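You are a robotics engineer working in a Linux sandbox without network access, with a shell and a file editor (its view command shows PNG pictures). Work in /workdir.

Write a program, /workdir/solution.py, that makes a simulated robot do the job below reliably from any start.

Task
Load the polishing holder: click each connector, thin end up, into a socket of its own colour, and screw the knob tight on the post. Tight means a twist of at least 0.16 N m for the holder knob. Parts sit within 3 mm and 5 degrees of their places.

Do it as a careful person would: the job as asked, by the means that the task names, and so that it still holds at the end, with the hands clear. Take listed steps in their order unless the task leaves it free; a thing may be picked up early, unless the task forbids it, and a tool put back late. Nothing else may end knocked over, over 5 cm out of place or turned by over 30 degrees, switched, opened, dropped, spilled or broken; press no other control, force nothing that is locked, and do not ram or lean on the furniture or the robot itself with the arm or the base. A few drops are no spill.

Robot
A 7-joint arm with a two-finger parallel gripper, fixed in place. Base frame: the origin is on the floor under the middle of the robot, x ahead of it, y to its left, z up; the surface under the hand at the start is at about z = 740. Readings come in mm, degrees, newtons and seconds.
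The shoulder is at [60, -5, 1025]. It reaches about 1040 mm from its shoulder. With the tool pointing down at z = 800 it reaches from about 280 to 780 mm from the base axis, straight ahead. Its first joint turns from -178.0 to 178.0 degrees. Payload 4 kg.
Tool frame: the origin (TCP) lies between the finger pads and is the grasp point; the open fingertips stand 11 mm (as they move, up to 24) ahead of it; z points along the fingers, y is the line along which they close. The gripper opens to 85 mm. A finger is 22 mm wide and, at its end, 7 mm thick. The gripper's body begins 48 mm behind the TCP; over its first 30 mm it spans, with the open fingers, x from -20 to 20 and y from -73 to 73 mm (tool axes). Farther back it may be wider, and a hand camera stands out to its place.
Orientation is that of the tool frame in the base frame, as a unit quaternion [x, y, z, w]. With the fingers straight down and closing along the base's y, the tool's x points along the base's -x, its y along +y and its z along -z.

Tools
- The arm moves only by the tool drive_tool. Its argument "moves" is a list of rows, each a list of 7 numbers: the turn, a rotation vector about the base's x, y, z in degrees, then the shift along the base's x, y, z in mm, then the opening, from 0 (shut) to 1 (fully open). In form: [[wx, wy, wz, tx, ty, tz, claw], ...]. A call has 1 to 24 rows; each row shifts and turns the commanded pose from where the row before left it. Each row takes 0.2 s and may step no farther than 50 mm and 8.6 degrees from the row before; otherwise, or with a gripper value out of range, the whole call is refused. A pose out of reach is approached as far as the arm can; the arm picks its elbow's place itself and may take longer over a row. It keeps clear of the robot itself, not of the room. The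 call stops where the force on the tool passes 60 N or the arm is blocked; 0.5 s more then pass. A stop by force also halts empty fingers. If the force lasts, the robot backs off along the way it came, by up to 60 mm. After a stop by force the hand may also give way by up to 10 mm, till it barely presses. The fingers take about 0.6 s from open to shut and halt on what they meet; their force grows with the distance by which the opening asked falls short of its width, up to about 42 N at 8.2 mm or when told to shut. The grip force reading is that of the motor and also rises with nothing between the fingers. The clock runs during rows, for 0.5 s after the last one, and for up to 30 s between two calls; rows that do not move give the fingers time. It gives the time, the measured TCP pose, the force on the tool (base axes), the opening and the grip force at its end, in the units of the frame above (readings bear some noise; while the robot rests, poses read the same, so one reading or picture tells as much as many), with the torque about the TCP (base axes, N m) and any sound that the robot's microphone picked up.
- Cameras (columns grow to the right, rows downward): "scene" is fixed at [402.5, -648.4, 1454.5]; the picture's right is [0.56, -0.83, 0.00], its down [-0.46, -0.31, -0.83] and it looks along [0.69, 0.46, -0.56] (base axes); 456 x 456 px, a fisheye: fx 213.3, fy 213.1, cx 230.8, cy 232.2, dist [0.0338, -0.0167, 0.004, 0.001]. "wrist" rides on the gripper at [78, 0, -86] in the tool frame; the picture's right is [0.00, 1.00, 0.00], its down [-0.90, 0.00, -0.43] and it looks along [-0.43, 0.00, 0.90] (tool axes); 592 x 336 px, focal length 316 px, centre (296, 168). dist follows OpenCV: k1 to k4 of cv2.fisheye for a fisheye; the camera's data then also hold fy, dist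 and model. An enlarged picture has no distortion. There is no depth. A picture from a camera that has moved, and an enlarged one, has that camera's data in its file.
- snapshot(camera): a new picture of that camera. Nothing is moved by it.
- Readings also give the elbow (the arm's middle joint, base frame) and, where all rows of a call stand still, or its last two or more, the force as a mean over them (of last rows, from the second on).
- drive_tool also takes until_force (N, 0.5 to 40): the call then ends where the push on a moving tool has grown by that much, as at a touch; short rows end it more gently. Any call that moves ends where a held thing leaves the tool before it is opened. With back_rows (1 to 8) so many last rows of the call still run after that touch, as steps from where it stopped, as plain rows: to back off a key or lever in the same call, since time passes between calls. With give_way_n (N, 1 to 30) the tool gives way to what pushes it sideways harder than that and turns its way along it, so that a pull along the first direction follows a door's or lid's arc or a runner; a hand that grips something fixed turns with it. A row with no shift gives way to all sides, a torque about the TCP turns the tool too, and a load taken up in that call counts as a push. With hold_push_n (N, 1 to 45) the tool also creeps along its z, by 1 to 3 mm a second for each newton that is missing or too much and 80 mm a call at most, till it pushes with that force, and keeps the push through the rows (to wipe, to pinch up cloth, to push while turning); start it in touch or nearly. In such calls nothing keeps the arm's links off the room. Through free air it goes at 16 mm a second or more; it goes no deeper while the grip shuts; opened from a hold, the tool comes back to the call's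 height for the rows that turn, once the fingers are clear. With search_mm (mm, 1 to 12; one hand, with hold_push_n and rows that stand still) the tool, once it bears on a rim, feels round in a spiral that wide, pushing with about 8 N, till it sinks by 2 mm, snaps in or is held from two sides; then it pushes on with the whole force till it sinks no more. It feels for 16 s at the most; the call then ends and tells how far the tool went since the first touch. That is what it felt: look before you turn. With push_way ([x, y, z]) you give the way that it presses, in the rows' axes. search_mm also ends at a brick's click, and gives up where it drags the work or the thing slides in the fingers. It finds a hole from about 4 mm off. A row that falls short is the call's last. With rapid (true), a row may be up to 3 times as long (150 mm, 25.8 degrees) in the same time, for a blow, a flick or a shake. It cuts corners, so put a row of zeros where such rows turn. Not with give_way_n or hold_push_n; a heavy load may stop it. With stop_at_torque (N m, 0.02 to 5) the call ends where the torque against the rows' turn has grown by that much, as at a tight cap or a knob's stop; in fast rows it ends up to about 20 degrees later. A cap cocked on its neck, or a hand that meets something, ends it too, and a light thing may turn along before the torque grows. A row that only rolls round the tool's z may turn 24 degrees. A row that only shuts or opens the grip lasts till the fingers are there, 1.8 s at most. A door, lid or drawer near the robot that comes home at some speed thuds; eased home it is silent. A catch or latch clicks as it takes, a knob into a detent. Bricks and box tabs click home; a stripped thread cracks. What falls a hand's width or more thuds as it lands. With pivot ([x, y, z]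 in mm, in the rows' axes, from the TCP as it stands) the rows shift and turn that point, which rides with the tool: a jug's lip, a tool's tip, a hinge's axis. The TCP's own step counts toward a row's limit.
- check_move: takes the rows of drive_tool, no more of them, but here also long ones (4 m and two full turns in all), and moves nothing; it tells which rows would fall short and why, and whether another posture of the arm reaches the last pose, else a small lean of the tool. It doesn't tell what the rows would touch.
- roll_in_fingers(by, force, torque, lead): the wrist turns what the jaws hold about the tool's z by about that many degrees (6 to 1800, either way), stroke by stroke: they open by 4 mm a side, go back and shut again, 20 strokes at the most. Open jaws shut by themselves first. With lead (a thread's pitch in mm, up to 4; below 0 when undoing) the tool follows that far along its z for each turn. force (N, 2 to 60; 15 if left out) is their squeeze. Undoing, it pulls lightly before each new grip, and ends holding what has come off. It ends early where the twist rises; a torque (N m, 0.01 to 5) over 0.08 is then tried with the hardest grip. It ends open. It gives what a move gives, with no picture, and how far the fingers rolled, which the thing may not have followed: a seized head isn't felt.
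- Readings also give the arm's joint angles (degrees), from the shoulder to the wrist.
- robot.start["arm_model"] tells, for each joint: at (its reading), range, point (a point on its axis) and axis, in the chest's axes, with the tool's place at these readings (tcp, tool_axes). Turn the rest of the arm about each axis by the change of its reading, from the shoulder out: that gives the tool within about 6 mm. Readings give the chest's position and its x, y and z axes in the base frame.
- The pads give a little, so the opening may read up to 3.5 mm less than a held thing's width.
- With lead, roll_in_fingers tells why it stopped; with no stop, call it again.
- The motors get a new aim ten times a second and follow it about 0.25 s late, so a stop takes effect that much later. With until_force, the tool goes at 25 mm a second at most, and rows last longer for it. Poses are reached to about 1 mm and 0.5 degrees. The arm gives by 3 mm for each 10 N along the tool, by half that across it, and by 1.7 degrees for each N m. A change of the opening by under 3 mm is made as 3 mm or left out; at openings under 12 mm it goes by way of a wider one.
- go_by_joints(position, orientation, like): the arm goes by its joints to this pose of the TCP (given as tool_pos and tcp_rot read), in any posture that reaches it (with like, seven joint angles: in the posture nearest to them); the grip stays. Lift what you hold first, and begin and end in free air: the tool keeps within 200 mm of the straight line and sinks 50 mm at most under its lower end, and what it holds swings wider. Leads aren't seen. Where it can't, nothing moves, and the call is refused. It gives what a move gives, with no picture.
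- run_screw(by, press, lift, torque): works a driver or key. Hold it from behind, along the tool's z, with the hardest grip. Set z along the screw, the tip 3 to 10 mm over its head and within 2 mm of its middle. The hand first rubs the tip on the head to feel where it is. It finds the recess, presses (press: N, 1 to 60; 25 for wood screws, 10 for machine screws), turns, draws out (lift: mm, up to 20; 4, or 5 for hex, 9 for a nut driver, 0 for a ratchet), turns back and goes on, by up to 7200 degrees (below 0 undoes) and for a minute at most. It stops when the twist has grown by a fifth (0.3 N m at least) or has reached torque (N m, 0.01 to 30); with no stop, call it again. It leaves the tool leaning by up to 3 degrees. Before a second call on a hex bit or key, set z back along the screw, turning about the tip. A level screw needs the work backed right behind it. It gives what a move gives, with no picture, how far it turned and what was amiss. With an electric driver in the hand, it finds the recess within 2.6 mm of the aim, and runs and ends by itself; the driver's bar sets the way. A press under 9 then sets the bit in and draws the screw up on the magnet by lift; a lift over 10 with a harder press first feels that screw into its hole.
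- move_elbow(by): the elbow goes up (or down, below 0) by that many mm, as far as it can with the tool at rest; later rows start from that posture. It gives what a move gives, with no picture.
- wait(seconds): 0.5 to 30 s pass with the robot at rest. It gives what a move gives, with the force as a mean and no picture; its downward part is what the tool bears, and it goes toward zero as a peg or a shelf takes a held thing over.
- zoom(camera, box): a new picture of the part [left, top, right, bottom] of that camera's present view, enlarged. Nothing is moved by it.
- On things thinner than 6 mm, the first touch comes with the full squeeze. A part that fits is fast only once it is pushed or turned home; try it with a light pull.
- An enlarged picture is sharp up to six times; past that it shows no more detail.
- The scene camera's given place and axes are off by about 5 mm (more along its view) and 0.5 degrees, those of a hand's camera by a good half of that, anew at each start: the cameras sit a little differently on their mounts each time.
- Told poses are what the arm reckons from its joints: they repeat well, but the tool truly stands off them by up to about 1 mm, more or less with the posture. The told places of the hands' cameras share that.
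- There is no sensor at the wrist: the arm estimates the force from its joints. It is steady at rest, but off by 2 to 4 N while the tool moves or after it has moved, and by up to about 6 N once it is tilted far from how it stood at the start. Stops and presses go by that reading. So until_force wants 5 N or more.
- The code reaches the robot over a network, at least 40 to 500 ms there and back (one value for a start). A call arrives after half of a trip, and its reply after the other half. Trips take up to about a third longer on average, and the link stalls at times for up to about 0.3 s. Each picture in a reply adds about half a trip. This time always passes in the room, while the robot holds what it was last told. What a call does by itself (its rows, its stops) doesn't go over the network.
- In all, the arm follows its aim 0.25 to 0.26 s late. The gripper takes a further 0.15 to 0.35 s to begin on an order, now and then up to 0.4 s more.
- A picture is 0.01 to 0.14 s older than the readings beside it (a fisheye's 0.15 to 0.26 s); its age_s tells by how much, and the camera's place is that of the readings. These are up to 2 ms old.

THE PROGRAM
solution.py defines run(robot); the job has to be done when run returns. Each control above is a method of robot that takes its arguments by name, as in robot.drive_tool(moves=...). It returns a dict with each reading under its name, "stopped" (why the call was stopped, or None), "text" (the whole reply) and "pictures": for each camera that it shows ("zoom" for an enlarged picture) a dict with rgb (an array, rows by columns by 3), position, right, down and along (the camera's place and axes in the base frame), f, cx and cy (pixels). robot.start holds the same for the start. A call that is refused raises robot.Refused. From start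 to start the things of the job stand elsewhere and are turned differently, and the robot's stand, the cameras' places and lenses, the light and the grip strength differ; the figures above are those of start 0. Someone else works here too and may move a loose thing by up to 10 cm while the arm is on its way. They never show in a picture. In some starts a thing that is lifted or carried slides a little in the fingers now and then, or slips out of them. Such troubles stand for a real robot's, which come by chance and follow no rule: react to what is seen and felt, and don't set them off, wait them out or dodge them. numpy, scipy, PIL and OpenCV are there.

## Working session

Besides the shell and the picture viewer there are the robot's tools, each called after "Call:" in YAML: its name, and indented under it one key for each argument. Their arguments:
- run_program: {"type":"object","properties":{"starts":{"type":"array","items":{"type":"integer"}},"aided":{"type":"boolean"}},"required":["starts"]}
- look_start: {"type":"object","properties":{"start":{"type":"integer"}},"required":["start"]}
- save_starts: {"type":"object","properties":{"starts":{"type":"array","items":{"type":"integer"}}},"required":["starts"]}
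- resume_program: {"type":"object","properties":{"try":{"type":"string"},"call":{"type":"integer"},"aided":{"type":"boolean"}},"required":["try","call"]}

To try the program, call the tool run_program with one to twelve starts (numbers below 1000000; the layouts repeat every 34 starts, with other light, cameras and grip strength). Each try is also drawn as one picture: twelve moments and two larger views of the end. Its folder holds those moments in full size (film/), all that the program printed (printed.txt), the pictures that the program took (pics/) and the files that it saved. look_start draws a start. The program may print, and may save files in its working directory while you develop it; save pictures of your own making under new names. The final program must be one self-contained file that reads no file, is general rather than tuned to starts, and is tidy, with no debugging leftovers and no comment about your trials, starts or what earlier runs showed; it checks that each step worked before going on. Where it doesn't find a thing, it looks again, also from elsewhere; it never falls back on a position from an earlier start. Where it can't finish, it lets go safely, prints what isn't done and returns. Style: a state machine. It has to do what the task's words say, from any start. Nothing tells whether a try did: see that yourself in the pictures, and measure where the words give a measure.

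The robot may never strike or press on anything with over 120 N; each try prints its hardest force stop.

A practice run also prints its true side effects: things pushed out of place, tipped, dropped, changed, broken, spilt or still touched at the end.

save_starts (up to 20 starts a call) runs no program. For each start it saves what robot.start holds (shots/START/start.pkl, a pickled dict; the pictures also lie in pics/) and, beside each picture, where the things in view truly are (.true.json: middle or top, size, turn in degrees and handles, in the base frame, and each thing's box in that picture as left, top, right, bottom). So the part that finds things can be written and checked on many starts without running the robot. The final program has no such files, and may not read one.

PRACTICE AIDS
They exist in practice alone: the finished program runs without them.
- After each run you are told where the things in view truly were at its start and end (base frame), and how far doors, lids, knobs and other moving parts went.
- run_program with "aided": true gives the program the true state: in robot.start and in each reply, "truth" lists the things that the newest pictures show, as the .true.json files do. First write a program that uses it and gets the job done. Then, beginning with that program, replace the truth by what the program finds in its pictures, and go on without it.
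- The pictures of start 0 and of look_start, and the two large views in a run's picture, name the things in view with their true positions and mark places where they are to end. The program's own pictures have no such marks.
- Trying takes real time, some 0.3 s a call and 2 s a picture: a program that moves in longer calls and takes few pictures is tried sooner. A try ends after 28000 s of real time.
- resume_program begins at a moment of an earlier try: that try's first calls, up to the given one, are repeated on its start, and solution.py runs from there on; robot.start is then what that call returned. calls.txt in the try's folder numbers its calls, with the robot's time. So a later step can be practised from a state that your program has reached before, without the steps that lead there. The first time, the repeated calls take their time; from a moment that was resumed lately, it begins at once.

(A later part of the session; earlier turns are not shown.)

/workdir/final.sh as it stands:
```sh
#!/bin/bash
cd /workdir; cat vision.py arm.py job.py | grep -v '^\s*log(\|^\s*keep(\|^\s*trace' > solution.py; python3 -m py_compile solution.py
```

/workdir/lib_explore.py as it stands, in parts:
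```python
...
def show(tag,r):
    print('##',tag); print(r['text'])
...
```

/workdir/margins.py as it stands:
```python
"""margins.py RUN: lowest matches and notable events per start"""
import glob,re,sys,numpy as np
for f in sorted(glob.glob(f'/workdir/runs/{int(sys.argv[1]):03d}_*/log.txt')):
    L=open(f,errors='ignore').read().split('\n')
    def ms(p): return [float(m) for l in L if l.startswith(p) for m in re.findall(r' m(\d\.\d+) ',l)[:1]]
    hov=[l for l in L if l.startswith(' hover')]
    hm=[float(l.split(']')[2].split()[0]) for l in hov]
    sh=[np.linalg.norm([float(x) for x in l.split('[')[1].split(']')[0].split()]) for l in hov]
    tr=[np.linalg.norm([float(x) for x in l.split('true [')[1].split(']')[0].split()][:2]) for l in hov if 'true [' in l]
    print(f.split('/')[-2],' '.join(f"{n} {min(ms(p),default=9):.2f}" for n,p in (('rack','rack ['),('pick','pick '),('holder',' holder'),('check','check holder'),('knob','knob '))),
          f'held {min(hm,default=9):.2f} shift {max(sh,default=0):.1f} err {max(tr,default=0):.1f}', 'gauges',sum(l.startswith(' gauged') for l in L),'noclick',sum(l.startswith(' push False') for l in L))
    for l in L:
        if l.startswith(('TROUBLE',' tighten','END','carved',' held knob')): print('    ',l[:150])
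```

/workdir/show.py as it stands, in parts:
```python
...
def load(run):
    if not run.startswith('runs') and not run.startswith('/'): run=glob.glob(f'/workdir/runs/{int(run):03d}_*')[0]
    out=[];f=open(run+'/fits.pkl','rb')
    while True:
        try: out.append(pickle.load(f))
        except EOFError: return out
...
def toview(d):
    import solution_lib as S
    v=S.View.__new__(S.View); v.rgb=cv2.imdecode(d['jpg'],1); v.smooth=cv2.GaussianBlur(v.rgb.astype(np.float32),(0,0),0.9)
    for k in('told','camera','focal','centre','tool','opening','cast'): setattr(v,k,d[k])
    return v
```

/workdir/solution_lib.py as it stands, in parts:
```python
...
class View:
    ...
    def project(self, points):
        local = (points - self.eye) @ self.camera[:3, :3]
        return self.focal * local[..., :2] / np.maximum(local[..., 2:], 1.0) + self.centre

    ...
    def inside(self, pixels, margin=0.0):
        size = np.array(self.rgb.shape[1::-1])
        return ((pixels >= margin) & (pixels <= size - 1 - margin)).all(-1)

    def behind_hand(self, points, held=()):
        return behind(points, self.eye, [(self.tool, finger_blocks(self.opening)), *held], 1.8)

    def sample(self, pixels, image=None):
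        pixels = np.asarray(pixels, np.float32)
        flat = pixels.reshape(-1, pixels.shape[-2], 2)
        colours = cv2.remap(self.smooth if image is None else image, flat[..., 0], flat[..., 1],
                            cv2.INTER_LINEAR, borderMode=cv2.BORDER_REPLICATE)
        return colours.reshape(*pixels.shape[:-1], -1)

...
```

```bash
cd /workdir && python3 margins.py 33; grep -a -A14 "^inspect" runs/033_start4021/log.txt | cut -c1-200 | head -50
```

```text
033_start1003 rack 0.94 pick 0.75 holder 0.92 check 0.98 knob 0.68 held 0.96 shift 0.9 err 1.7 gauges 0 noclick 0
      held knob 83 0.23596418925461854 0.9315068493150684 true [-0.22 -0.06 -0.11] tilt 0
      tighten 12 [0.18 0.22 0.27 0.2  0.35 0.51] 0.24 2160
      tighten 17 [0.28 0.13 0.27 0.29 0.41 0.52] 0.43 2179
     END 12 True 746.7
033_start120 rack 0.87 pick 0.75 holder 0.94 check 0.97 knob 0.68 held 0.91 shift 0.7 err 1.1 gauges 0 noclick 0
      held knob 314 1.0206776874856633 0.9166666666666666 true [ 1.25  0.76 -0.3 ] tilt 1
      tighten 6 [0.3  0.26 0.17 0.28 0.16 0.46] 0.5 2170
     END 12 True 856.0
033_start2011 rack 0.89 pick 0.81 holder 0.91 check 0.96 knob 0.75 held 0.98 shift 1.0 err 1.4 gauges 0 noclick 0
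      held knob 83 0.6215219416858832 0.8450704225352113 true [-0.02 -0.41  0.37] tilt 0
      tighten 1 [0.49] 0.45 2161
     END 12 True 666.9
033_start3017 rack 0.89 pick 0.74 holder 0.93 check 0.92 knob 0.76 held 0.96 shift 1.0 err 1.3 gauges 0 noclick 0
     TROUBLE set_knob stopped in row 16: the held thing left the tool; the commanded pose is now the measured one 442.9 [620, -52, 861] [-27, 44, -28, 83, 
     carved 6 0.74 (array([630.09, -62.14, 764.85]), array([ 0.77, -0.12,  0.63]), 'true [-0.86  0.83  0.37] tilt 52')
     carved 6 0.88 (array([468.52, 337.67, 747.94]), array([-0.08,  0.9 ,  0.42]), 'true [-0.45  0.67  0.19] tilt 65')
     carved 6 0.99 (array([469.76, 339.52, 739.59]), array([0., 0., 1.]), 'true [-0.81  0.45  0.41] tilt 0')
      held knob 111 0.3100344847824122 0.8 true [-0.9  -0.18  0.1 ] tilt 0
      tighten 2 [0.44 0.49] 0.35 2161
     END 12 True 982.9
033_start32 rack 0.75 pick 0.71 holder 0.92 check 0.93 knob 0.78 held 0.98 shift 0.8 err 1.6 gauges 0 noclick 0
      held knob 83 0.8902428928606365 0.9027777777777778 true [-0.36  0.04 -0.16] tilt 0
      tighten 5 [0.37 0.37 0.35 0.42 0.72] 0.63 2167
     END 12 True 678.7
033_start4021 rack 0.85 pick 0.83 holder 0.93 check 0.97 knob 0.09 held 0.95 shift 1.3 err 1.1 gauges 0 noclick 0
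     TROUBLE pick_knob the knob is not where it was 418.0 [728, 70, 1109] [9, 33, 5, 53, 0, 69, -6] 49.9
     carved 6 0.91 (array([607.86, -65.76, 748.5 ]), array([-0.53, -0.73,  0.42]), 'true [ 0.58  0.03 -0.45] tilt 65')
     carved 6 0.91 (array([610.16, -39.24, 755.19]), array([0.01, 1.  , 0.05]), 'true [0.74 0.25 0.14] tilt 90')
     carved 6 0.94 (array([613.03, -41.34, 740.47]), array([-0.13,  0.04,  0.99]), 'true [-0.22  0.82 -0.35] tilt 0')
      held knob 123 1.0581410073885298 0.64 true [ 1.9  -0.2   0.17] tilt 0
      tighten 5 [0.25 0.32 0.39 0.44 0.48] 0.42 2284
     END 12 True 955.2
inspect set()
knob 12 [#80 (599.4 9.7 740.6 y-15.4) m0.09 n9]
knob? (600.0 -74.0 740.0 y-0.0) [#81 (598.6 -72.6 740.7 y-7.2) m0.46 n44]
knob? (596.0 -72.0 740.0 y-0.0) [#82 (594.9 -69.1 740.7 y-14.8) m0.51 n49]
knob? (600.0 -78.0 740.0 y-0.0) [#83 (599.1 -79.4 740.7 y6.1) m0.44 n42]
knob? (568.0 -498.0 740.0 y-0.0) [#84 (568.7 -507.0 740.7 y3.1) m0.26 n25]
knob? (536.0 276.0 740.0 y-0.0) [#85 (532.3 285.1 740.7 y-8.3) m0.43 n20]
knob? (472.0 -500.0 740.0 y-0.0) [#86 (482.6 -505.8 740.7 y-8.5) m0.23 n22]
knob? (498.0 -484.0 740.0 y-0.0) [#87 (505.0 -483.0 740.7 y-11.7) m0.22 n21]
knob? (524.0 -486.0 740.0 y-0.0) [#88 (511.8 -496.7 740.7 y1.1) m0.20 n19]
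knob? (594.0 -74.0 740.0 y-0.0) [#89 (590.8 -69.8 740.7 y-14.5) m0.39 n37]
knob? (598.0 -78.0 740.0 y-0.0) [#90 (595.9 -80.2 740.7 y3.1) m0.44 n42]
knob? (484.0 -478.0 740.0 y-0.0) [#91 (478.1 -488.4 740.7 y1.4) m0.41 n19]
knob? (988.0 256.0 740.0 y-0.0) [#92 (993.1 251.0 740.7 y5.5) m0.27 n14]
knob? (988.0 214.0 740.0 y-0.0) [#93 (985.1 212.7 740.7 y2.2) m0.22 n14]
--
inspect set()
strays? [599.05 -77.67 752.  ]
kept carve1
carved 6 0.91 (array([607.86, -65.76, 748.5 ]), array([-0.53, -0.73,  0.42]), 'true [ 0.58  0.03 -0.45] tilt 65')
bed 8373 (610.0 -40.0 740.0 y90.0) 0.3597522588249784
grasp 3.55191220159691 (598.3 -79.0 771.3 y-125.9) [ 0.  0. -1.] 40 0.0
 down -0.13452490688246144
 set down 0.6190707915453686 31.2 [23, 55, 21, 81, 9, 49, -106] [378, 133, 1264]
strays? [609.65 -22.69 752.  ]
kept carve2
carved 6 0.91 (array([610.16, -39.24, 755.19]), array([0.01, 1.  , 0.05]), 'true [0.74 0.25 0.14] tilt 90')
 raising 31.2 -2.0252552104614097
 set down 0.892641357163825 31.2 [-33, 77, -3, 55, -48, 91, 139] [402, -228, 1115]
strays? [609.19 -39.6  752.  ]
kept carve3
```

```bash
cd /workdir && cat > t16.py <<'E'
import show,numpy as np,cv2
from solution_lib import *
D=show.load('runs/033_start4021'); ims=[]; last=None
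for d in D[:82]:
    key=d['jpg'].tobytes()
    if key==last: continue
    last=key
    v=show.toview(d); P=np.array([[606,15,760.],[600,-72,752]]); px=v.project(P)
    ins=v.inside(px,5)&~v.behind_hand(P)
    print(d['id'],d['tool'][:3,3].round(),ins, [v.sample(p[None,None])[0,0].round() if i else '' for p,i in zip(px,ins)])
E
python3 t16.py; grep -a "^pick\|^rack \|^knob" runs/033_start4021/log.txt | head -18 | cut -c1-110
```

```text
0 [ 599.   70. 1110.] [False False] ['', '']
2 [491. 173. 873.] [False False] ['', '']
3 [538. 178. 885.] [False False] ['', '']
4 [537. 168. 884.] [False False] ['', '']
5 [544. 173. 886.] [False False] ['', '']
6 [ 598.   70. 1109.] [False False] ['', '']
8 [ 598.   70. 1109.] [False  True] ['', array([115., 149., 142.], dtype=float32)]
10 [494. 375. 881.] [False False] ['', '']
20 [478. -45. 881.] [False False] ['', '']
30 [ 598.   71. 1109.] [ True False] [array([ 87.,  94., 104.], dtype=float32), '']
31 [518. 330. 833.] [False False] ['', '']
33 [590. 168. 861.] [False False] ['', '']
34 [589. 169. 811.] [False False] ['', '']
35 [530. 301. 833.] [False False] ['', '']
37 [584. 193. 861.] [False False] ['', '']
38 [583. 194. 812.] [False False] ['', '']
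39 [496. 390. 833.] [False False] ['', '']
41 [581. 145. 861.] [False False] ['', '']
42 [580. 145. 812.] [False False] ['', '']
43 [483. 420. 833.] [False False] ['', '']
45 [568. 212. 861.] [False False] ['', '']
46 [566. 212. 812.] [False False] ['', '']
47 [471. 449. 832.] [False False] ['', '']
49 [562. 129. 861.] [False False] ['', '']
50 [562. 129. 812.] [False False] ['', '']
51 [504. 360. 832.] [False False] ['', '']
53 [545. 219. 861.] [False False] ['', '']
54 [543. 220. 811.] [False False] ['', '']
55 [ 512. -121.  832.] [False False] ['', '']
57 [538. 124. 861.] [False False] ['', '']
58 [537. 124. 810.] [False False] ['', '']
59 [485. -29. 834.] [False False] ['', '']
61 [521. 214. 862.] [False False] ['', '']
62 [519. 214. 812.] [False False] ['', '']
63 [502. -91. 832.] [False False] ['', '']
65 [514. 132. 862.] [False False] ['', '']
66 [513. 131. 811.] [False False] ['', '']
67 [475.   1. 834.] [False False] ['', '']
69 [502. 198. 862.] [False False] ['', '']
70 [500. 198. 811.] [False False] ['', '']
71 [464.  32. 832.] [False False] ['', '']
73 [498. 150. 861.] [False False] ['', '']
74 [498. 150. 811.] [False False] ['', '']
75 [491. -60. 833.] [False False] ['', '']
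77 [494. 174. 861.] [False False] ['', '']
78 [492. 174. 812.] [False False] ['', '']
79 [523. 173. 910.] [False False] ['', '']
80 [600.  15. 836.] [ True False] [array([72., 93., 89.], dtype=float32), '']
81 [ 598.   70. 1109.] [False  True] ['', array([47., 50., 57.], dtype=float32)]
rack [#15 (505.0 377.1 748.6 y20.8) m0.89 n118] TeBlBlBeBeTe [0.64 0.74 0.89 0.69 0.59]
rack [#25 (493.0 -43.6 748.6 y17.1) m0.89 n118] BlBeBlTeBeTe [0.61 0.73 0.89 0.7  0.57]
knob? (604.0 14.0 740.0 y-0.0) [#30 (604.8 15.2 740.6 y-2.4) m0.78 n75]
pick blue 0 [#32 (505.8 377.3 748.6 y20.9) m0.87 n83] [30, 41, -11, 89, 16, 40, -29] TeBlBlBeBeTe
pick teal 1 [#35 (505.8 377.2 748.6 y20.7) m0.92 n82] [26, 40, -12, 91, 16, 39, -25] Te-BlBeBeTe
pick beige 11 [#40 (504.4 376.6 748.6 y20.5) m0.84 n87] [37, 43, -10, 84, 16, 43, -35] --BlBeBeTe
pick beige 2 [#44 (503.4 376.1 748.6 y20.7) m0.98 n84] [41, 45, -9, 81, 15, 45, -37] --Bl-BeTe
pick teal 10 [#48 (502.8 376.1 748.6 y21.0) m0.99 n70] [45, 46, -8, 78, 15, 47, -39] --Bl--Te
pick blue 3 [#51 (502.7 376.2 748.6 y21.5) m0.86 n115] [35, 42, -8, 87, 14, 41, -30] --Bl---
pick blue 9 [#56 (494.0 -43.5 748.6 y17.1) m0.94 n73] [-31, 33, -17, 108, 7, 31, 27] BlBeBlTeBeTe
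pick teal 4 [#59 (492.6 -44.0 748.6 y17.0) m0.86 n111] [-18, 29, -15, 116, 8, 25, 15] -BeBlTeBeTe
pick beige 8 [#64 (493.2 -43.7 748.6 y17.1) m0.91 n86] [-26, 32, -15, 111, 6, 29, 25] -BeBl-BeTe
pick beige 5 [#68 (491.8 -43.5 748.6 y16.9) m0.89 n77] [-12, 27, -13, 119, 6, 24, 13] --Bl-BeTe
pick teal 7 [#72 (490.3 -42.8 748.6 y17.1) m0.94 n68] [-5, 26, -10, 121, 5, 22, 8] --Bl--Te
pick blue 6 [#75 (490.8 -42.2 748.6 y17.3) m0.83 n114] [-20, 29, -12, 115, 3, 26, 24] --Bl---
knob 12 [#80 (599.4 9.7 740.6 y-15.4) m0.09 n9]
knob? (600.0 -74.0 740.0 y-0.0) [#81 (598.6 -72.6 740.7 y-7.2) m0.46 n44]
knob? (596.0 -72.0 740.0 y-0.0) [#82 (594.9 -69.1 740.7 y-14.8) m0.51 n49]
```

```bash
cd /workdir && awk '$2>375 && $2<400' runs/033_start4021/calls.txt | tr '\n' ';'; cat > solution.py <<'E'
def run(robot):
    for cam in ('scene', 'wrist'):
        r = robot.snapshot(camera=cam)
        print(r.get('clock'), [(t['centre'], t['tilt']) for t in r.get('truth', []) if 'knob' in t['name']])
    print(robot.start['tool_pos'])
E
```

```text
241 375.7 s drive_tool;242 376.9 s drive_tool;243 378.1 s drive_tool;244 379.3 s drive_tool;245 380.5 s drive_tool;246 381.7 s drive_tool;247 383.5 s drive_tool;248 385.1 s drive_tool;249 387.2 s drive_tool;250 387.3 s zoom;251 389.6 s drive_tool;252 389.7 s zoom;253 393.0 s drive_tool;254 393.1 s zoom;255 396.2 s drive_tool;256 396.3 s snapshot;257 396.8 s zoom;258 399.8 s drive_tool;259 399.9 s snapshot;
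```

Call:
resume_program:
  try: "runs/033_start4021"
  call: 252
  aided: true

```text
start 4021: the program ran to its end; ended at 390 s after 2 calls; force stops 0; side effects: none; picture: runs/034_start4021/film.png
truly, at the start (base frame, mm): polishing holder middle [546.0, 172.0, 772.0], turned -93.0 degrees; beige connector middle [479.0, 2.0, 772.0], turned -72.0 degrees; blue connector middle [499.0, -59.0, 772.0], turned -72.0 degrees; teal connector middle [534.0, 303.0, 772.0], turned -68.0 degrees; blue connector middle [518.0, -120.0, 772.0], turned -72.0 degrees; teal connector middle [489.0, -29.0, 772.0], turned -72.0 degrees; beige connector middle [509.0, -90.0, 772.0], turned -72.0 degrees; teal connector middle [470.0, 32.0, 772.0], turned -72.0 degrees; holder knob middle [606.0, 15.0, 754.0], turned 152.0 degrees; connector rack middle [494.0, -44.0, 748.0], turned -72.0 degrees; rubber strip middle [470.0, -365.0, 744.0], turned -88.0 degrees; leaflet middle [799.0, 123.0, 873.0], turned -102.0 degrees; brass ring bar middle [525.0, -370.0, 744.0], turned -94.0 degrees
truly, at the end (base frame, mm): polishing holder middle [546.0, 172.0, 772.0], turned -93.0 degrees; blue connector middle [594.0, 169.0, 783.0], turned -94.0 degrees; beige connector middle [506.0, 198.0, 783.0], turned -94.0 degrees; teal connector middle [568.0, 129.0, 783.0], turned -94.0 degrees; blue connector middle [498.0, 174.0, 783.0], turned -94.0 degrees; beige connector middle [573.0, 212.0, 783.0], turned -94.0 degrees; teal connector middle [589.0, 193.0, 783.0], turned -94.0 degrees; blue connector middle [544.0, 124.0, 784.0], turned -94.0 degrees; beige connector middle [586.0, 145.0, 783.0], turned -94.0 degrees; teal connector middle [525.0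, 214.0, 783.0], turned -94.0 degrees; blue connector middle [549.0, 220.0, 783.0], turned -94.0 degrees; beige connector middle [520.0, 132.0, 783.0], turned -94.0 degrees; teal connector middle [503.0, 150.0, 783.0], turned -94.0 degrees; holder knob middle [606.0, 15.0, 754.0], turned 152.0 degrees; leaflet middle [799.0, 123.0, 873.0], turned -102.0 degrees; connector rack middle [502.0, 376.0, 748.0], turned -68.0 degrees
None [([606.0, 15.0, 754.0], 0)]
None [([606.0, 15.0, 754.0], 0)]
[560.4, 171.2, 910.4]
```

```bash
cd /workdir && ./final.sh && cp solution.py final_B.py && grep -n "[^.]log(\|truth\|keep(\|trace\|open(" solution.py; awk 'length>120{print FNR}' solution.py; python3 -m pyflakes solution.py 2>/dev/null; md5sum solution.py
```

```text
9252e88e79d37693fb24abe227fc0ae1  solution.py
```

Call:
run_program:
  starts: [5001,6107,7223,8340,9455,10567,11682,12799,13904,15020,16138,17251]

```text
start 5001: the program ran to its end; ended at 840 s after 448 calls; force stops 0; side effects: none; picture: runs/035_start5001/film.png
truly, at the start (base frame, mm): polishing holder middle [700.0, 156.0, 772.0], turned -75.0 degrees; blue connector middle [576.0, 213.0, 772.0], turned -89.0 degrees; beige connector middle [769.0, -28.0, 772.0], turned -102.0 degrees; teal connector middle [573.0, 341.0, 772.0], turned -89.0 degrees; blue connector middle [756.0, -91.0, 772.0], turned -102.0 degrees; beige connector middle [574.0, 309.0, 772.0], turned -89.0 degrees; teal connector middle [577.0, 181.0, 772.0], turned -89.0 degrees; blue connector middle [743.0, -154.0, 772.0], turned -102.0 degrees; beige connector middle [574.0, 277.0, 772.0], turned -89.0 degrees; teal connector middle [762.0, -60.0, 772.0], turned -102.0 degrees; blue connector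 middle [575.0, 245.0, 772.0], turned -89.0 degrees; beige connector middle [749.0, -122.0, 772.0], turned -102.0 degrees; teal connector middle [776.0, 3.0, 772.0], turned -102.0 degrees; holder knob middle [669.0, 16.0, 754.0], turned 64.0 degrees; rubber strip middle [620.0, -365.0, 744.0], turned -88.0 degrees
truly, at the end (base frame, mm): polishing holder middle [700.0, 156.0, 772.0], turned -75.0 degrees; blue connector middle [746.0, 169.0, 783.0], turned -76.0 degrees; beige connector middle [653.0, 169.0, 783.0], turned -75.0 degrees; teal connector middle [734.0, 122.0, 783.0], turned -75.0 degrees; blue connector middle [653.0, 144.0, 783.0], turned -75.0 degrees; beige connector middle [712.0, 203.0, 783.0], turned -75.0 degrees; teal connector middle [734.0, 190.0, 783.0], turned -75.0 degrees; blue connector middle [712.0, 110.0, 783.0], turned -75.0 degrees; beige connector middle [746.0, 144.0, 783.0], turned -75.0 degrees; teal connector middle [666.0, 190.0, 783.0], turned -75.0 degrees; blue connector middle [687.0, 202.0, 783.0], turned -75.0 degrees; beige connector middle [687.0, 110.0, 783.0], turned -75.0 degrees; teal connector middle [666.0, 122.0, 783.0], turned -75.0 degrees; holder knob middle [700.0, 156.0, 808.0], turned 135.0 degrees; connector rack middle [573.0, 260.0, 748.0], turned -89.0 degrees; leaflet middle [948.0, 288.0, 873.0], turned -93.0 degrees
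Done: all connectors are clicked in and the knob is tight.

start 6107: the program ran to its end; ended at 686 s after 383 calls; force stops 0; side effects: none; picture: runs/035_start6107/film.png
truly, at the start (base frame, mm): polishing holder middle [562.0, 110.0, 772.0], turned -93.0 degrees; blue connector middle [546.0, 248.0, 772.0], turned -92.0 degrees; beige connector middle [512.0, -52.0, 772.0], turned -112.0 degrees; teal connector middle [549.0, 376.0, 772.0], turned -92.0 degrees; blue connector middle [488.0, -112.0, 772.0], turned -112.0 degrees; beige connector middle [548.0, 344.0, 772.0], turned -92.0 degrees; teal connector middle [545.0, 216.0, 772.0], turned -92.0 degrees; beige connector middle [548.0, 312.0, 772.0], turned -92.0 degrees; teal connector middle [500.0, -82.0, 772.0], turned -112.0 degrees; blue connector middle [547.0, 280.0, 772.0], turned -92.0 degrees; beige connector middle [477.0, -141.0, 772.0], turned -112.0 degrees; teal connector middle [524.0, -22.0, 772.0], turned -112.0 degrees; holder knob middle [672.0, 24.0, 754.0], turned -81.0 degrees; connector rack middle [547.0, 296.0, 748.0], turned -92.0 degrees
truly, at the end (base frame, mm): polishing holder middle [562.0, 110.0, 772.0], turned -93.0 degrees; blue connector middle [610.0, 107.0, 783.0], turned -94.0 degrees; beige connector middle [521.0, 136.0, 783.0], turned -93.0 degrees; teal connector middle [583.0, 67.0, 783.0], turned -93.0 degrees; blue connector middle [514.0, 113.0, 783.0], turned -93.0 degrees; beige connector middle [588.0, 150.0, 782.0], turned -93.0 degrees; teal connector middle [604.0, 132.0, 783.0], turned -93.0 degrees; blue connector middle [559.0, 62.0, 783.0], turned -93.0 degrees; beige connector middle [602.0, 84.0, 783.0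], turned -93.0 degrees; teal connector middle [540.0, 153.0, 783.0], turned -93.0 degrees; blue connector middle [564.0, 158.0, 783.0], turned -93.0 degrees; beige connector middle [535.0, 70.0, 783.0], turned -93.0 degrees; teal connector middle [519.0, 88.0, 783.0], turned -93.0 degrees; holder knob middle [562.0, 110.0, 808.0], turned -12.0 degrees; connector rack middle [545.0, 295.0, 748.0], turned -92.0 degrees; connector rack middle [492.0, -96.0, 748.0], turned -112.0 degrees
Done: all connectors are clicked in and the knob is tight.

start 7223: the program ran to its end; ended at 832 s after 466 calls; force stops 0; side effects: none; picture: runs/035_start7223/film.png
truly, at the start (base frame, mm): polishing holder middle [683.0, 162.0, 772.0], turned -88.0 degrees; blue connector middle [612.0, 358.0, 772.0], turned -97.0 degrees; beige connector middle [524.0, 123.0, 772.0], turned -117.0 degrees; teal connector middle [628.0, 485.0, 772.0], turned -97.0 degrees; blue connector middle [495.0, 66.0, 772.0], turned -117.0 degrees; beige connector middle [624.0, 453.0, 772.0], turned -97.0 degrees; teal connector middle [609.0, 326.0, 772.0], turned -97.0 degrees; blue connector middle [465.0, 9.0, 772.0], turned -117.0 degrees; beige connector middle [620.0, 421.0, 772.0], turned -97.0 degrees; teal connector middle [509.0, 95.0, 772.0], turned -117.0 degrees; blue connector middle [616.0, 390.0, 772.0], turned -97.0 degrees; beige connector middle [480.0, 38.0, 772.0], turned -117.0 degrees; holder knob middle [698.0, 1.0, 754.0], turned 10.0 degrees
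truly, at the end (base frame, mm): polishing holder middle [683.0, 162.0, 772.0], turned -88.0 degrees; blue connector middle [731.0, 164.0, 783.0], turned -88.0 degrees; beige connector middle [640.0, 185.0, 783.0], turned -89.0 degrees; teal connector middle [708.0, 122.0, 783.0], turned -88.0 degrees; blue connector middle [635.0, 161.0, 784.0], turned -88.0 degrees; beige connector middle [705.0, 205.0, 783.0], turned -88.0 degrees; teal connector middle [723.0, 188.0, 783.0], turned -89.0 degrees; blue connector middle [684.0, 114.0, 783.0], turned -88.0 degrees; beige connector middle [725.0, 140.0, 783.0], turned -88.0 degrees; teal connector middle [657.0, 203.0, 783.0], turned -88.0 degrees; blue connector middle [681.0, 210.0, 783.0], turned -89.0 degrees; beige connector middle [660.0, 120.0, 783.0], turned -89.0 degrees; teal connector middle [642.0, 137.0, 783.0], turned -88.0 degrees; holder knob middle [683.0, 162.0, 808.0], turned -36.0 degrees; leaflet middle [903.0, 249.0, 873.0], turned -79.0 degrees; connector rack middle [500.0, 80.0, 748.0], turned -117.0 degrees
Done: all connectors are clicked in and the knob is tight.

start 8340: the program ran to its end; ended at 670 s after 375 calls; force stops 0; side effects: none; picture: runs/035_start8340/film.png
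truly, at the start (base frame, mm): polishing holder middle [570.0, 5.0, 772.0], turned -84.0 degrees; blue connector middle [503.0, 149.0, 772.0], turned -67.0 degrees; beige connector middle [587.0, -170.0, 772.0], turned -125.0 degrees; blue connector middle [550.0, -222.0, 772.0], turned -125.0 degrees; teal connector middle [515.0, 120.0, 772.0], turned -67.0 degrees; blue connector middle [513.0, -275.0, 772.0], turned -125.0 degrees; teal connector middle [569.0, -196.0, 772.0], turned -125.0 degrees; beige connector middle [532.0, -249.0, 772.0], turned -125.0 degrees; teal connector middle [606.0, -144.0, 772.0], turned -125.0 degrees; holder knob middle [711.0, -199.0, 754.0], turned 155.0 degrees; connector rack middle [559.0, -209.0, 748.0], turned -125.0 degrees; rubber strip middle [520.0, -515.0, 744.0], turned -88.0 degrees
truly, at the end (base frame, mm): polishing holder middle [570.0, 5.0, 772.0], turned -84.0 degrees; blue connector middle [575.0, -42.0, 783.0], turned -84.0 degrees; beige connector middle [590.0, 49.0, 783.0], turned -84.0 degrees; teal connector middle [531.0, -23.0, 783.0], turned -84.0 degrees; blue connector middle [565.0, 53.0, 783.0], turned -84.0 degrees; beige connector middle [527.0, 25.0, 783.0], turned -84.0 degrees; teal connector middle [542.0, 44.0, 783.0], turned -84.0 degrees; blue connector middle [618.0, 10.0, 783.0], turned -84.0 degrees; beige connector middle [551.0, -38.0, 784.0], turned -84.0 degrees; teal connector middle [609.0, 33.0, 783.0], turned -84.0 degrees; blue connector middle [523.0, 0.0, 783.0], turned -84.0 degrees; beige connector middle [614.0, -14.0, 783.0], turned -83.0 degrees; teal connector middle [598.0, -34.0, 783.0], turned -84.0 degrees; holder knob middle [570.0, 5.0, 808.0], turned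 -130.0 degrees; connector rack middle [482.0, 193.0, 748.0], turned -66.0 degrees; connector rack middle [559.0, -207.0, 748.0], turned -126.0 degrees
Done: all connectors are clicked in and the knob is tight.

start 9455: the program ran to its end; ended at 728 s after 398 calls; force stops 0; side effects: none; picture: runs/035_start9455/film.png
truly, at the start (base frame, mm): polishing holder middle [700.0, 156.0, 772.0], turned -75.0 degrees; blue connector middle [576.0, 213.0, 772.0], turned -89.0 degrees; teal connector middle [573.0, 341.0, 772.0], turned -89.0 degrees; beige connector middle [574.0, 309.0, 772.0], turned -89.0 degrees; teal connector middle [577.0, 181.0, 772.0], turned -89.0 degrees; blue connector middle [743.0, -154.0, 772.0], turned -102.0 degrees; beige connector middle [574.0, 277.0, 772.0], turned -89.0 degrees; blue connector middle [575.0, 245.0, 772.0], turned -89.0 degrees; beige connector middle [749.0, -122.0, 772.0], turned -102.0 degrees; holder knob middle [669.0, 16.0, 754.0], turned 64.0 degrees; connector rack middle [575.0, 261.0, 748.0], turned -89.0 degrees
truly, at the end (base frame, mm): polishing holder middle [700.0, 156.0, 772.0], turned -75.0 degrees; blue connector middle [746.0, 169.0, 783.0], turned -75.0 degrees; beige connector middle [653.0, 169.0, 783.0], turned -75.0 degrees; teal connector middle [734.0, 122.0, 783.0], turned -74.0 degrees; blue connector middle [653.0, 144.0, 783.0], turned -74.0 degrees; beige connector middle [712.0, 202.0, 782.0], turned -75.0 degrees; teal connector middle [734.0, 190.0, 783.0], turned -74.0 degrees; blue connector middle [712.0, 110.0, 783.0], turned -74.0 degrees; beige connector middle [746.0, 144.0, 783.0], turned -74.0 degrees; teal connector middle [666.0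, 190.0, 783.0], turned -75.0 degrees; blue connector middle [687.0, 202.0, 783.0], turned -75.0 degrees; beige connector middle [687.0, 110.0, 783.0], turned -75.0 degrees; teal connector middle [666.0, 122.0, 783.0], turned -75.0 degrees; holder knob middle [700.0, 156.0, 808.0], turned 135.0 degrees; connector rack middle [573.0, 260.0, 748.0], turned -89.0 degrees; leaflet middle [948.0, 288.0, 873.0], turned -93.0 degrees
Done: all connectors are clicked in and the knob is tight.

start 10567: the program ran to its end; ended at 987 s after 507 calls; force stops 0; side effects: none; picture: runs/035_start10567/film.png
truly, at the start (base frame, mm): polishing holder middle [697.0, 98.0, 772.0], turned -95.0 degrees; blue connector middle [582.0, 276.0, 772.0], turned -94.0 degrees; beige connector middle [637.0, -68.0, 772.0], turned -126.0 degrees; teal connector middle [592.0, 404.0, 772.0], turned -94.0 degrees; blue connector middle [600.0, -120.0, 772.0], turned -126.0 degrees; beige connector middle [589.0, 372.0, 772.0], turned -94.0 degrees; teal connector middle [580.0, 244.0, 772.0], turned -94.0 degrees; blue connector middle [562.0, -172.0, 772.0], turned -126.0 degrees; beige connector middle [587.0, 340.0, 772.0], turned -94.0 degrees; teal connector middle [618.0, -94.0, 772.0], turned -126.0 degrees; blue connector middle [585.0, 308.0, 772.0], turned -94.0 degrees; beige connector middle [581.0, -146.0, 772.0], turned -126.0 degrees; teal connector middle [656.0, -42.0, 772.0], turned -126.0 degrees; holder knob middle [738.0, -58.0, 754.0], turned 143.0 degrees; connector rack middle [609.0, -107.0, 748.0], turned -126.0 degrees
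truly, at the end (base frame, mm): polishing holder middle [697.0, 98.0, 772.0], turned -95.0 degrees; blue connector middle [693.0, 50.0, 783.0], turned -95.0 degrees; beige connector middle [724.0, 137.0, 783.0], turned -94.0 degrees; teal connector middle [653.0, 77.0, 783.0], turned -95.0 degrees; blue connector middle [700.0, 146.0, 783.0], turned 85.0 degrees; beige connector middle [657.0, 125.0, 783.0], turned -95.0 degrees; teal connector middle [676.0, 141.0, 783.0], turned -95.0 degrees; blue connector middle [744.0, 94.0, 783.0], turned -95.0 degrees; beige connector middle [669.0, 58.0, 783.0], turned -95.0 degrees; teal connector middle [740.0, 118.0, 783.0], turned -95.0 degrees; blue connector middle [649.0, 102.0, 783.0], turned -95.0 degrees; beige connector middle [736.0, 70.0, 783.0], turned -95.0 degrees; teal connector middle [717.0, 54.0, 783.0], turned -94.0 degrees; holder knob middle [697.0, 98.0, 808.0], turned 94.0 degrees; leaflet middle [916.0, 60.0, 873.0], turned -81.0 degrees; connector rack middle [607.0, -106.0, 748.0], turned -126.0 degrees
carry_connector: stopped in row 9: the held thing left the tool; the commanded pose is now the measured one
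Done: all connectors are clicked in and the knob is tight.

start 11682: the program ran to its end; ended at 766 s after 392 calls; force stops 0; side effects: none; picture: runs/035_start11682/film.png
truly, at the start (base frame, mm): polishing holder middle [567.0, 119.0, 772.0], turned -91.0 degrees; blue connector middle [568.0, 260.0, 772.0], turned -87.0 degrees; beige connector middle [535.0, -81.0, 772.0], turned -107.0 degrees; teal connector middle [562.0, 388.0, 772.0], turned -87.0 degrees; beige connector middle [564.0, 356.0, 772.0], turned -87.0 degrees; teal connector middle [570.0, 228.0, 772.0], turned -87.0 degrees; beige connector middle [565.0, 324.0, 772.0], turned -87.0 degrees; blue connector middle [567.0, 292.0, 772.0], turned -87.0 degrees; teal connector middle [544.0, -50.0, 772.0], turned -107.0 degrees; holder knob middle [612.0, -112.0, 754.0], turned -21.0 degrees; connector rack middle [566.0, 308.0, 748.0], turned -87.0 degrees
truly, at the end (base frame, mm): polishing holder middle [567.0, 119.0, 772.0], turned -91.0 degrees; blue connector middle [615.0, 118.0, 783.0], turned -90.0 degrees; beige connector middle [525.0, 145.0, 783.0], turned -91.0 degrees; teal connector middle [590.0, 77.0, 782.0], turned -91.0 degrees; blue connector middle [519.0, 120.0, 783.0], turned -90.0 degrees; beige connector middle [591.0, 160.0, 783.0], turned -90.0 degrees; teal connector middle [609.0, 143.0, 783.0], turned -90.0 degrees; blue connector middle [566.0, 71.0, 783.0], turned -91.0 degrees; beige connector middle [608.0, 95.0, 783.0], turned -91.0 degrees; teal connector middle [543.0, 161.0, 783.0], turned -91.0 degrees; blue connector middle [567.0, 167.0, 783.0], turned -91.0 degrees; beige connector middle [542.0, 78.0, 782.0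], turned -91.0 degrees; teal connector middle [525.0, 96.0, 783.0], turned -91.0 degrees; holder knob middle [567.0, 119.0, 808.0], turned 61.0 degrees; leaflet middle [795.0, 100.0, 873.0], turned -91.0 degrees; connector rack middle [563.0, 306.0, 748.0], turned -87.0 degrees
Done: all connectors are clicked in and the knob is tight.

start 12799: the program ran to its end; ended at 719 s after 387 calls; force stops 0; side effects: none; picture: runs/035_start12799/film.png
truly, at the start (base frame, mm): polishing holder middle [683.0, 163.0, 772.0], turned -88.0 degrees; blue connector middle [612.0, 358.0, 772.0], turned -97.0 degrees; beige connector middle [524.0, 124.0, 772.0], turned -117.0 degrees; blue connector middle [495.0, 67.0, 772.0], turned -117.0 degrees; teal connector middle [609.0, 326.0, 772.0], turned -97.0 degrees; blue connector middle [465.0, 10.0, 772.0], turned -117.0 degrees; teal connector middle [509.0, 95.0, 772.0], turned -117.0 degrees; blue connector middle [616.0, 390.0, 772.0], turned -97.0 degrees; beige connector middle [480.0, 38.0, 772.0], turned -117.0 degrees; teal connector middle [538.0, 152.0, 772.0], turned -117.0 degrees; holder knob middle [698.0, 1.0, 754.0], turned 10.0 degrees; connector rack middle [502.0, 81.0, 748.0], turned -117.0 degrees
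truly, at the end (base frame, mm): polishing holder middle [683.0, 163.0, 772.0], turned -88.0 degrees; blue connector middle [731.0, 164.0, 783.0], turned -88.0 degrees; beige connector middle [640.0, 185.0, 783.0], turned -88.0 degrees; teal connector middle [708.0, 122.0, 783.0], turned -88.0 degrees; blue connector middle [635.0, 161.0, 783.0], turned -88.0 degrees; beige connector middle [705.0, 205.0, 783.0], turned -88.0 degrees; teal connector middle [723.0, 188.0, 783.0], turned -88.0 degrees; blue connector middle [684.0, 115.0, 783.0], turned -88.0 degrees; beige connector middle [725.0, 140.0, 783.0], turned -88.0 degrees; teal connector middle [657.0, 203.0, 783.0], turned -87.0 degrees; blue connector middle [681.0, 210.0, 783.0], turned -88.0 degrees; beige connector middle [660.0, 120.0, 783.0], turned -88.0 degrees; teal connector middle [642.0, 137.0, 783.0], turned -87.0 degrees; holder knob middle [683.0, 163.0, 808.0], turned 83.0 degrees; leaflet middle [903.0, 250.0, 873.0], turned -79.0 degrees; connector rack middle [500.0, 80.0, 748.0], turned -117.0 degrees
Done: all connectors are clicked in and the knob is tight.

start 13904: the program ran to its end; ended at 815 s after 376 calls; force stops 0; side effects: none; picture: runs/035_start13904/film.png
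truly, at the start (base frame, mm): polishing holder middle [607.0, 146.0, 772.0], turned -88.0 degrees; beige connector middle [482.0, 107.0, 772.0], turned -96.0 degrees; blue connector middle [475.0, 43.0, 772.0], turned -96.0 degrees; blue connector middle [468.0, -21.0, 772.0], turned -96.0 degrees; teal connector middle [479.0, 75.0, 772.0], turned -96.0 degrees; beige connector middle [472.0, 11.0, 772.0], turned -96.0 degrees; teal connector middle [485.0, 139.0, 772.0], turned -96.0 degrees; holder knob middle [656.0, -37.0, 754.0], turned -111.0 degrees; connector rack middle [477.0, 59.0, 748.0], turned -96.0 degrees; leaflet middle [872.0, 243.0, 873.0], turned -106.0 degrees
truly, at the end (base frame, mm): polishing holder middle [607.0, 146.0, 772.0], turned -88.0 degrees; blue connector middle [609.0, 98.0, 784.0], turned -88.0 degrees; beige connector middle [630.0, 188.0, 783.0], turned -89.0 degrees; teal connector middle [566.0, 121.0, 783.0], turned -88.0 degrees; blue connector middle [606.0, 194.0, 783.0], turned -89.0 degrees; beige connector middle [565.0, 169.0, 783.0], turned -89.0 degrees; teal connector middle [582.0, 187.0, 783.0], turned -88.0 degrees; blue connector middle [655.0, 148.0, 783.0], turned -89.0 degrees; beige connector middle [584.0, 104.0, 783.0], turned -88.0 degrees; teal connector middle [648.0, 171.0, 783.0], turned -88.0 degrees; blue connector middle [559.0, 145.0, 783.0], turned -88.0 degrees; beige connector middle [649.0, 123.0, 783.0], turned -88.0 degrees; teal connector middle [632.0, 105.0, 783.0], turned -88.0 degrees; holder knob middle [607.0, 146.0, 808.0], turned -34.0 degrees; connector rack middle [475.0, 59.0, 748.0], turned -96.0 degrees; leaflet middle [872.0, 243.0, 873.0], turned -106.0 degrees
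Done: all connectors are clicked in and the knob is tight.

start 15020: the program ran to its end; ended at 1030 s after 492 calls; force stops 0; side effects: none; picture: runs/035_start15020/film.png
truly, at the start (base frame, mm): polishing holder middle [589.0, -4.0, 772.0], turned -96.0 degrees; blue connector middle [613.0, 179.0, 772.0], turned -97.0 degrees; beige connector middle [586.0, -156.0, 772.0], turned -69.0 degrees; blue connector middle [609.0, -216.0, 772.0], turned -69.0 degrees; teal connector middle [610.0, 147.0, 772.0], turned -97.0 degrees; blue connector middle [633.0, -275.0, 772.0], turned -69.0 degrees; teal connector middle [598.0, -186.0, 772.0], turned -69.0 degrees; blue connector middle [617.0, 211.0, 772.0], turned -97.0 degrees; beige connector middle [621.0, -246.0, 772.0], turned -69.0 degrees; teal connector middle [574.0, -127.0, 772.0], turned -69.0 degrees; holder knob middle [477.0, -206.0, 754.0], turned -25.0 degrees; connector rack middle [603.0, -201.0, 748.0], turned -69.0 degrees; leaflet middle [819.0, 81.0, 873.0], turned -84.0 degrees; connector rack middle [619.0, 227.0, 748.0], turned -97.0 degrees
truly, at the end (base frame, mm): polishing holder middle [589.0, -4.0, 772.0], turned -96.0 degrees; blue connector middle [637.0, -9.0, 783.0], turned -96.0 degrees; beige connector middle [550.0, 24.0, 784.0], turned -96.0 degrees; teal connector middle [609.0, -48.0, 783.0], turned -96.0 degrees; blue connector middle [541.0, 1.0, 783.0], turned -96.0 degrees; beige connector middle [617.0, 35.0, 783.0], turned -96.0 degrees; teal connector middle [633.0, 16.0, 783.0], turned -96.0 degrees; blue connector middle [584.0, -52.0, 783.0], turned -95.0 degrees; beige connector middle [628.0, -32.0, 783.0], turned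 -95.0 degrees; teal connector middle [569.0, 40.0, 783.0], turned 85.0 degrees; blue connector middle [594.0, 44.0, 783.0], turned -95.0 degrees; beige connector middle [561.0, -43.0, 783.0], turned -95.0 degrees; teal connector middle [545.0, -24.0, 783.0], turned -96.0 degrees; holder knob middle [589.0, -4.0, 808.0], turned 57.0 degrees; leaflet middle [819.0, 81.0, 873.0], turned -84.0 degrees; connector rack middle [601.0, -199.0, 748.0], turned -68.0 degrees
carry_connector: stopped in row 11: the held thing left the tool; the commanded pose is now the measured one
lay_stray: stopped in row 5: the held thing left the tool; the commanded pose is now the measured one
Done: all connectors are clicked in and the knob is tight.

start 16138: the program ran to its end; ended at 753 s after 419 calls; force stops 0; side effects: none; picture: runs/035_start16138/film.png
truly, at the start (base frame, mm): polishing holder middle [737.0, 22.0, 772.0], turned -90.0 degrees; blue connector middle [678.0, 172.0, 772.0], turned -67.0 degrees; beige connector middle [703.0, -160.0, 772.0], turned -90.0 degrees; teal connector middle [628.0, 290.0, 772.0], turned -67.0 degrees; beige connector middle [640.0, 260.0, 772.0], turned -67.0 degrees; teal connector middle [691.0, 143.0, 772.0], turned -67.0 degrees; blue connector middle [703.0, -288.0, 772.0], turned -90.0 degrees; beige connector middle [653.0, 231.0, 772.0], turned -67.0 degrees; teal connector middle [703.0, -192.0, 772.0], turned -90.0 degrees; blue connector middle [666.0, 201.0, 772.0], turned -67.0 degrees; beige connector middle [703.0, -256.0, 772.0], turned -90.0 degrees; teal connector middle [703.0, -128.0, 772.0], turned -90.0 degrees; holder knob middle [857.0, -188.0, 754.0], turned -98.0 degrees
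truly, at the end (base frame, mm): polishing holder middle [736.0, 22.0, 772.0], turned -90.0 degrees; blue connector middle [784.0, 22.0, 783.0], turned -90.0 degrees; beige connector middle [695.0, 46.0, 783.0], turned -90.0 degrees; teal connector middle [760.0, -19.0, 783.0], turned -90.0 degrees; blue connector middle [688.0, 22.0, 783.0], turned -90.0 degrees; beige connector middle [760.0, 64.0, 783.0], turned -90.0 degrees; teal connector middle [778.0, 46.0, 783.0], turned -90.0 degrees; blue connector middle [736.0, -26.0, 783.0], turned -90.0 degrees; beige connector middle [778.0, -2.0, 783.0], turned -90.0 degrees; teal connector middle [712.0, 64.0, 783.0], turned -90.0 degrees; blue connector middle [736.0, 70.0, 783.0], turned -90.0 degrees; beige connector middle [712.0, -19.0, 783.0], turned -90.0 degrees; teal connector middle [695.0, -2.0, 783.0], turned -90.0 degrees; holder knob middle [736.0, 22.0, 808.0], turned -23.0 degrees; connector rack middle [657.0, 215.0, 748.0], turned -67.0 degrees; connector rack middle [700.0, -208.0, 748.0], turned -90.0 degrees
Done: all connectors are clicked in and the knob is tight.

start 17251: the program ran to its end; ended at 705 s after 384 calls; force stops 0; side effects: none; picture: runs/035_start17251/film.png
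truly, at the start (base frame, mm): polishing holder middle [536.0, 69.0, 772.0], turned -95.0 degrees; blue connector middle [542.0, 219.0, 772.0], turned -124.0 degrees; beige connector middle [553.0, -125.0, 772.0], turned -89.0 degrees; teal connector middle [613.0, 325.0, 772.0], turned -124.0 degrees; blue connector middle [554.0, -189.0, 772.0], turned -89.0 degrees; beige connector middle [595.0, 298.0, 772.0], turned -124.0 degrees; teal connector middle [524.0, 192.0, 772.0], turned -124.0 degrees; blue connector middle [555.0, -253.0, 772.0], turned -89.0 degrees; beige connector middle [577.0, 272.0, 772.0], turned -124.0 degrees; teal connector middle [554.0, -157.0, 772.0], turned -89.0 degrees; blue connector middle [560.0, 245.0, 772.0], turned -124.0 degrees; beige connector middle [555.0, -221.0, 772.0], turned -89.0 degrees; teal connector middle [553.0, -93.0, 772.0], turned -89.0 degrees; holder knob middle [632.0, -112.0, 754.0], turned -120.0 degrees; leaflet middle [794.0, -53.0, 873.0], turned -86.0 degrees; connector rack middle [554.0, -173.0, 748.0], turned -89.0 degrees
truly, at the end (base frame, mm): polishing holder middle [536.0, 69.0, 772.0], turned -95.0 degrees; blue connector middle [531.0, 21.0, 783.0], turned -95.0 degrees; beige connector middle [563.0, 108.0, 783.0], turned -95.0 degrees; teal connector middle [492.0, 48.0, 783.0], turned -95.0 degrees; blue connector middle [540.0, 117.0, 783.0], turned -95.0 degrees; beige connector middle [496.0, 97.0, 783.0], turned -95.0 degrees; teal connector middle [515.0, 112.0, 783.0], turned -94.0 degrees; blue connector middle [584.0, 65.0, 783.0], turned -96.0 degrees; beige connector middle [508.0, 30.0, 783.0], turned -95.0 degrees; teal connector middle [579.0, 89.0, 783.0], turned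 -95.0 degrees; blue connector middle [488.0, 73.0, 783.0], turned -95.0 degrees; beige connector middle [575.0, 41.0, 783.0], turned -95.0 degrees; teal connector middle [556.0, 25.0, 783.0], turned -95.0 degrees; holder knob middle [536.0, 69.0, 808.0], turned -42.0 degrees; connector rack middle [566.0, 256.0, 748.0], turned -124.0 degrees; leaflet middle [794.0, -53.0, 873.0], turned -86.0 degrees
Done: all connectors are clicked in and the knob is tight.
```

```bash
cd /workdir && python3 - <<'E'
import glob,cv2,numpy as np,re
ims=[]
for s in [5001,6107,7223,8340,9455,10567,11682,12799,13904,15020,16138,17251]:
    r=f'runs/035_start{s}'
    Z=sorted(glob.glob(r+'/pics/*zoom*.png'),key=lambda f:int(re.findall(r'(\d+)_',f.split('/')[-1])[0]))
    im=cv2.imread(Z[-6]); h,w=im.shape[:2]
    im=im[:,w//2-185:w//2+185].copy(); cv2.putText(im,str(s),(4,16),0,.55,(255,0,255),1); ims.append(im)
cv2.imwrite('v/m.png',np.vstack([np.hstack(ims[i:i+4]) for i in range(0,12,4)]))
E
ls runs/035_start10567/pics | grep png | wc -l; ls runs/035_start10567/film; grep -c . runs/035_start10567/calls.txt
```

```text
92
00_0s.png
01_47s.png
02_83s.png
03_120s.png
04_170s.png
05_245s.png
06_314s.png
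07_440s.png
08_604s.png
09_747s.png
10_874s.png
11_987s.png
507
```

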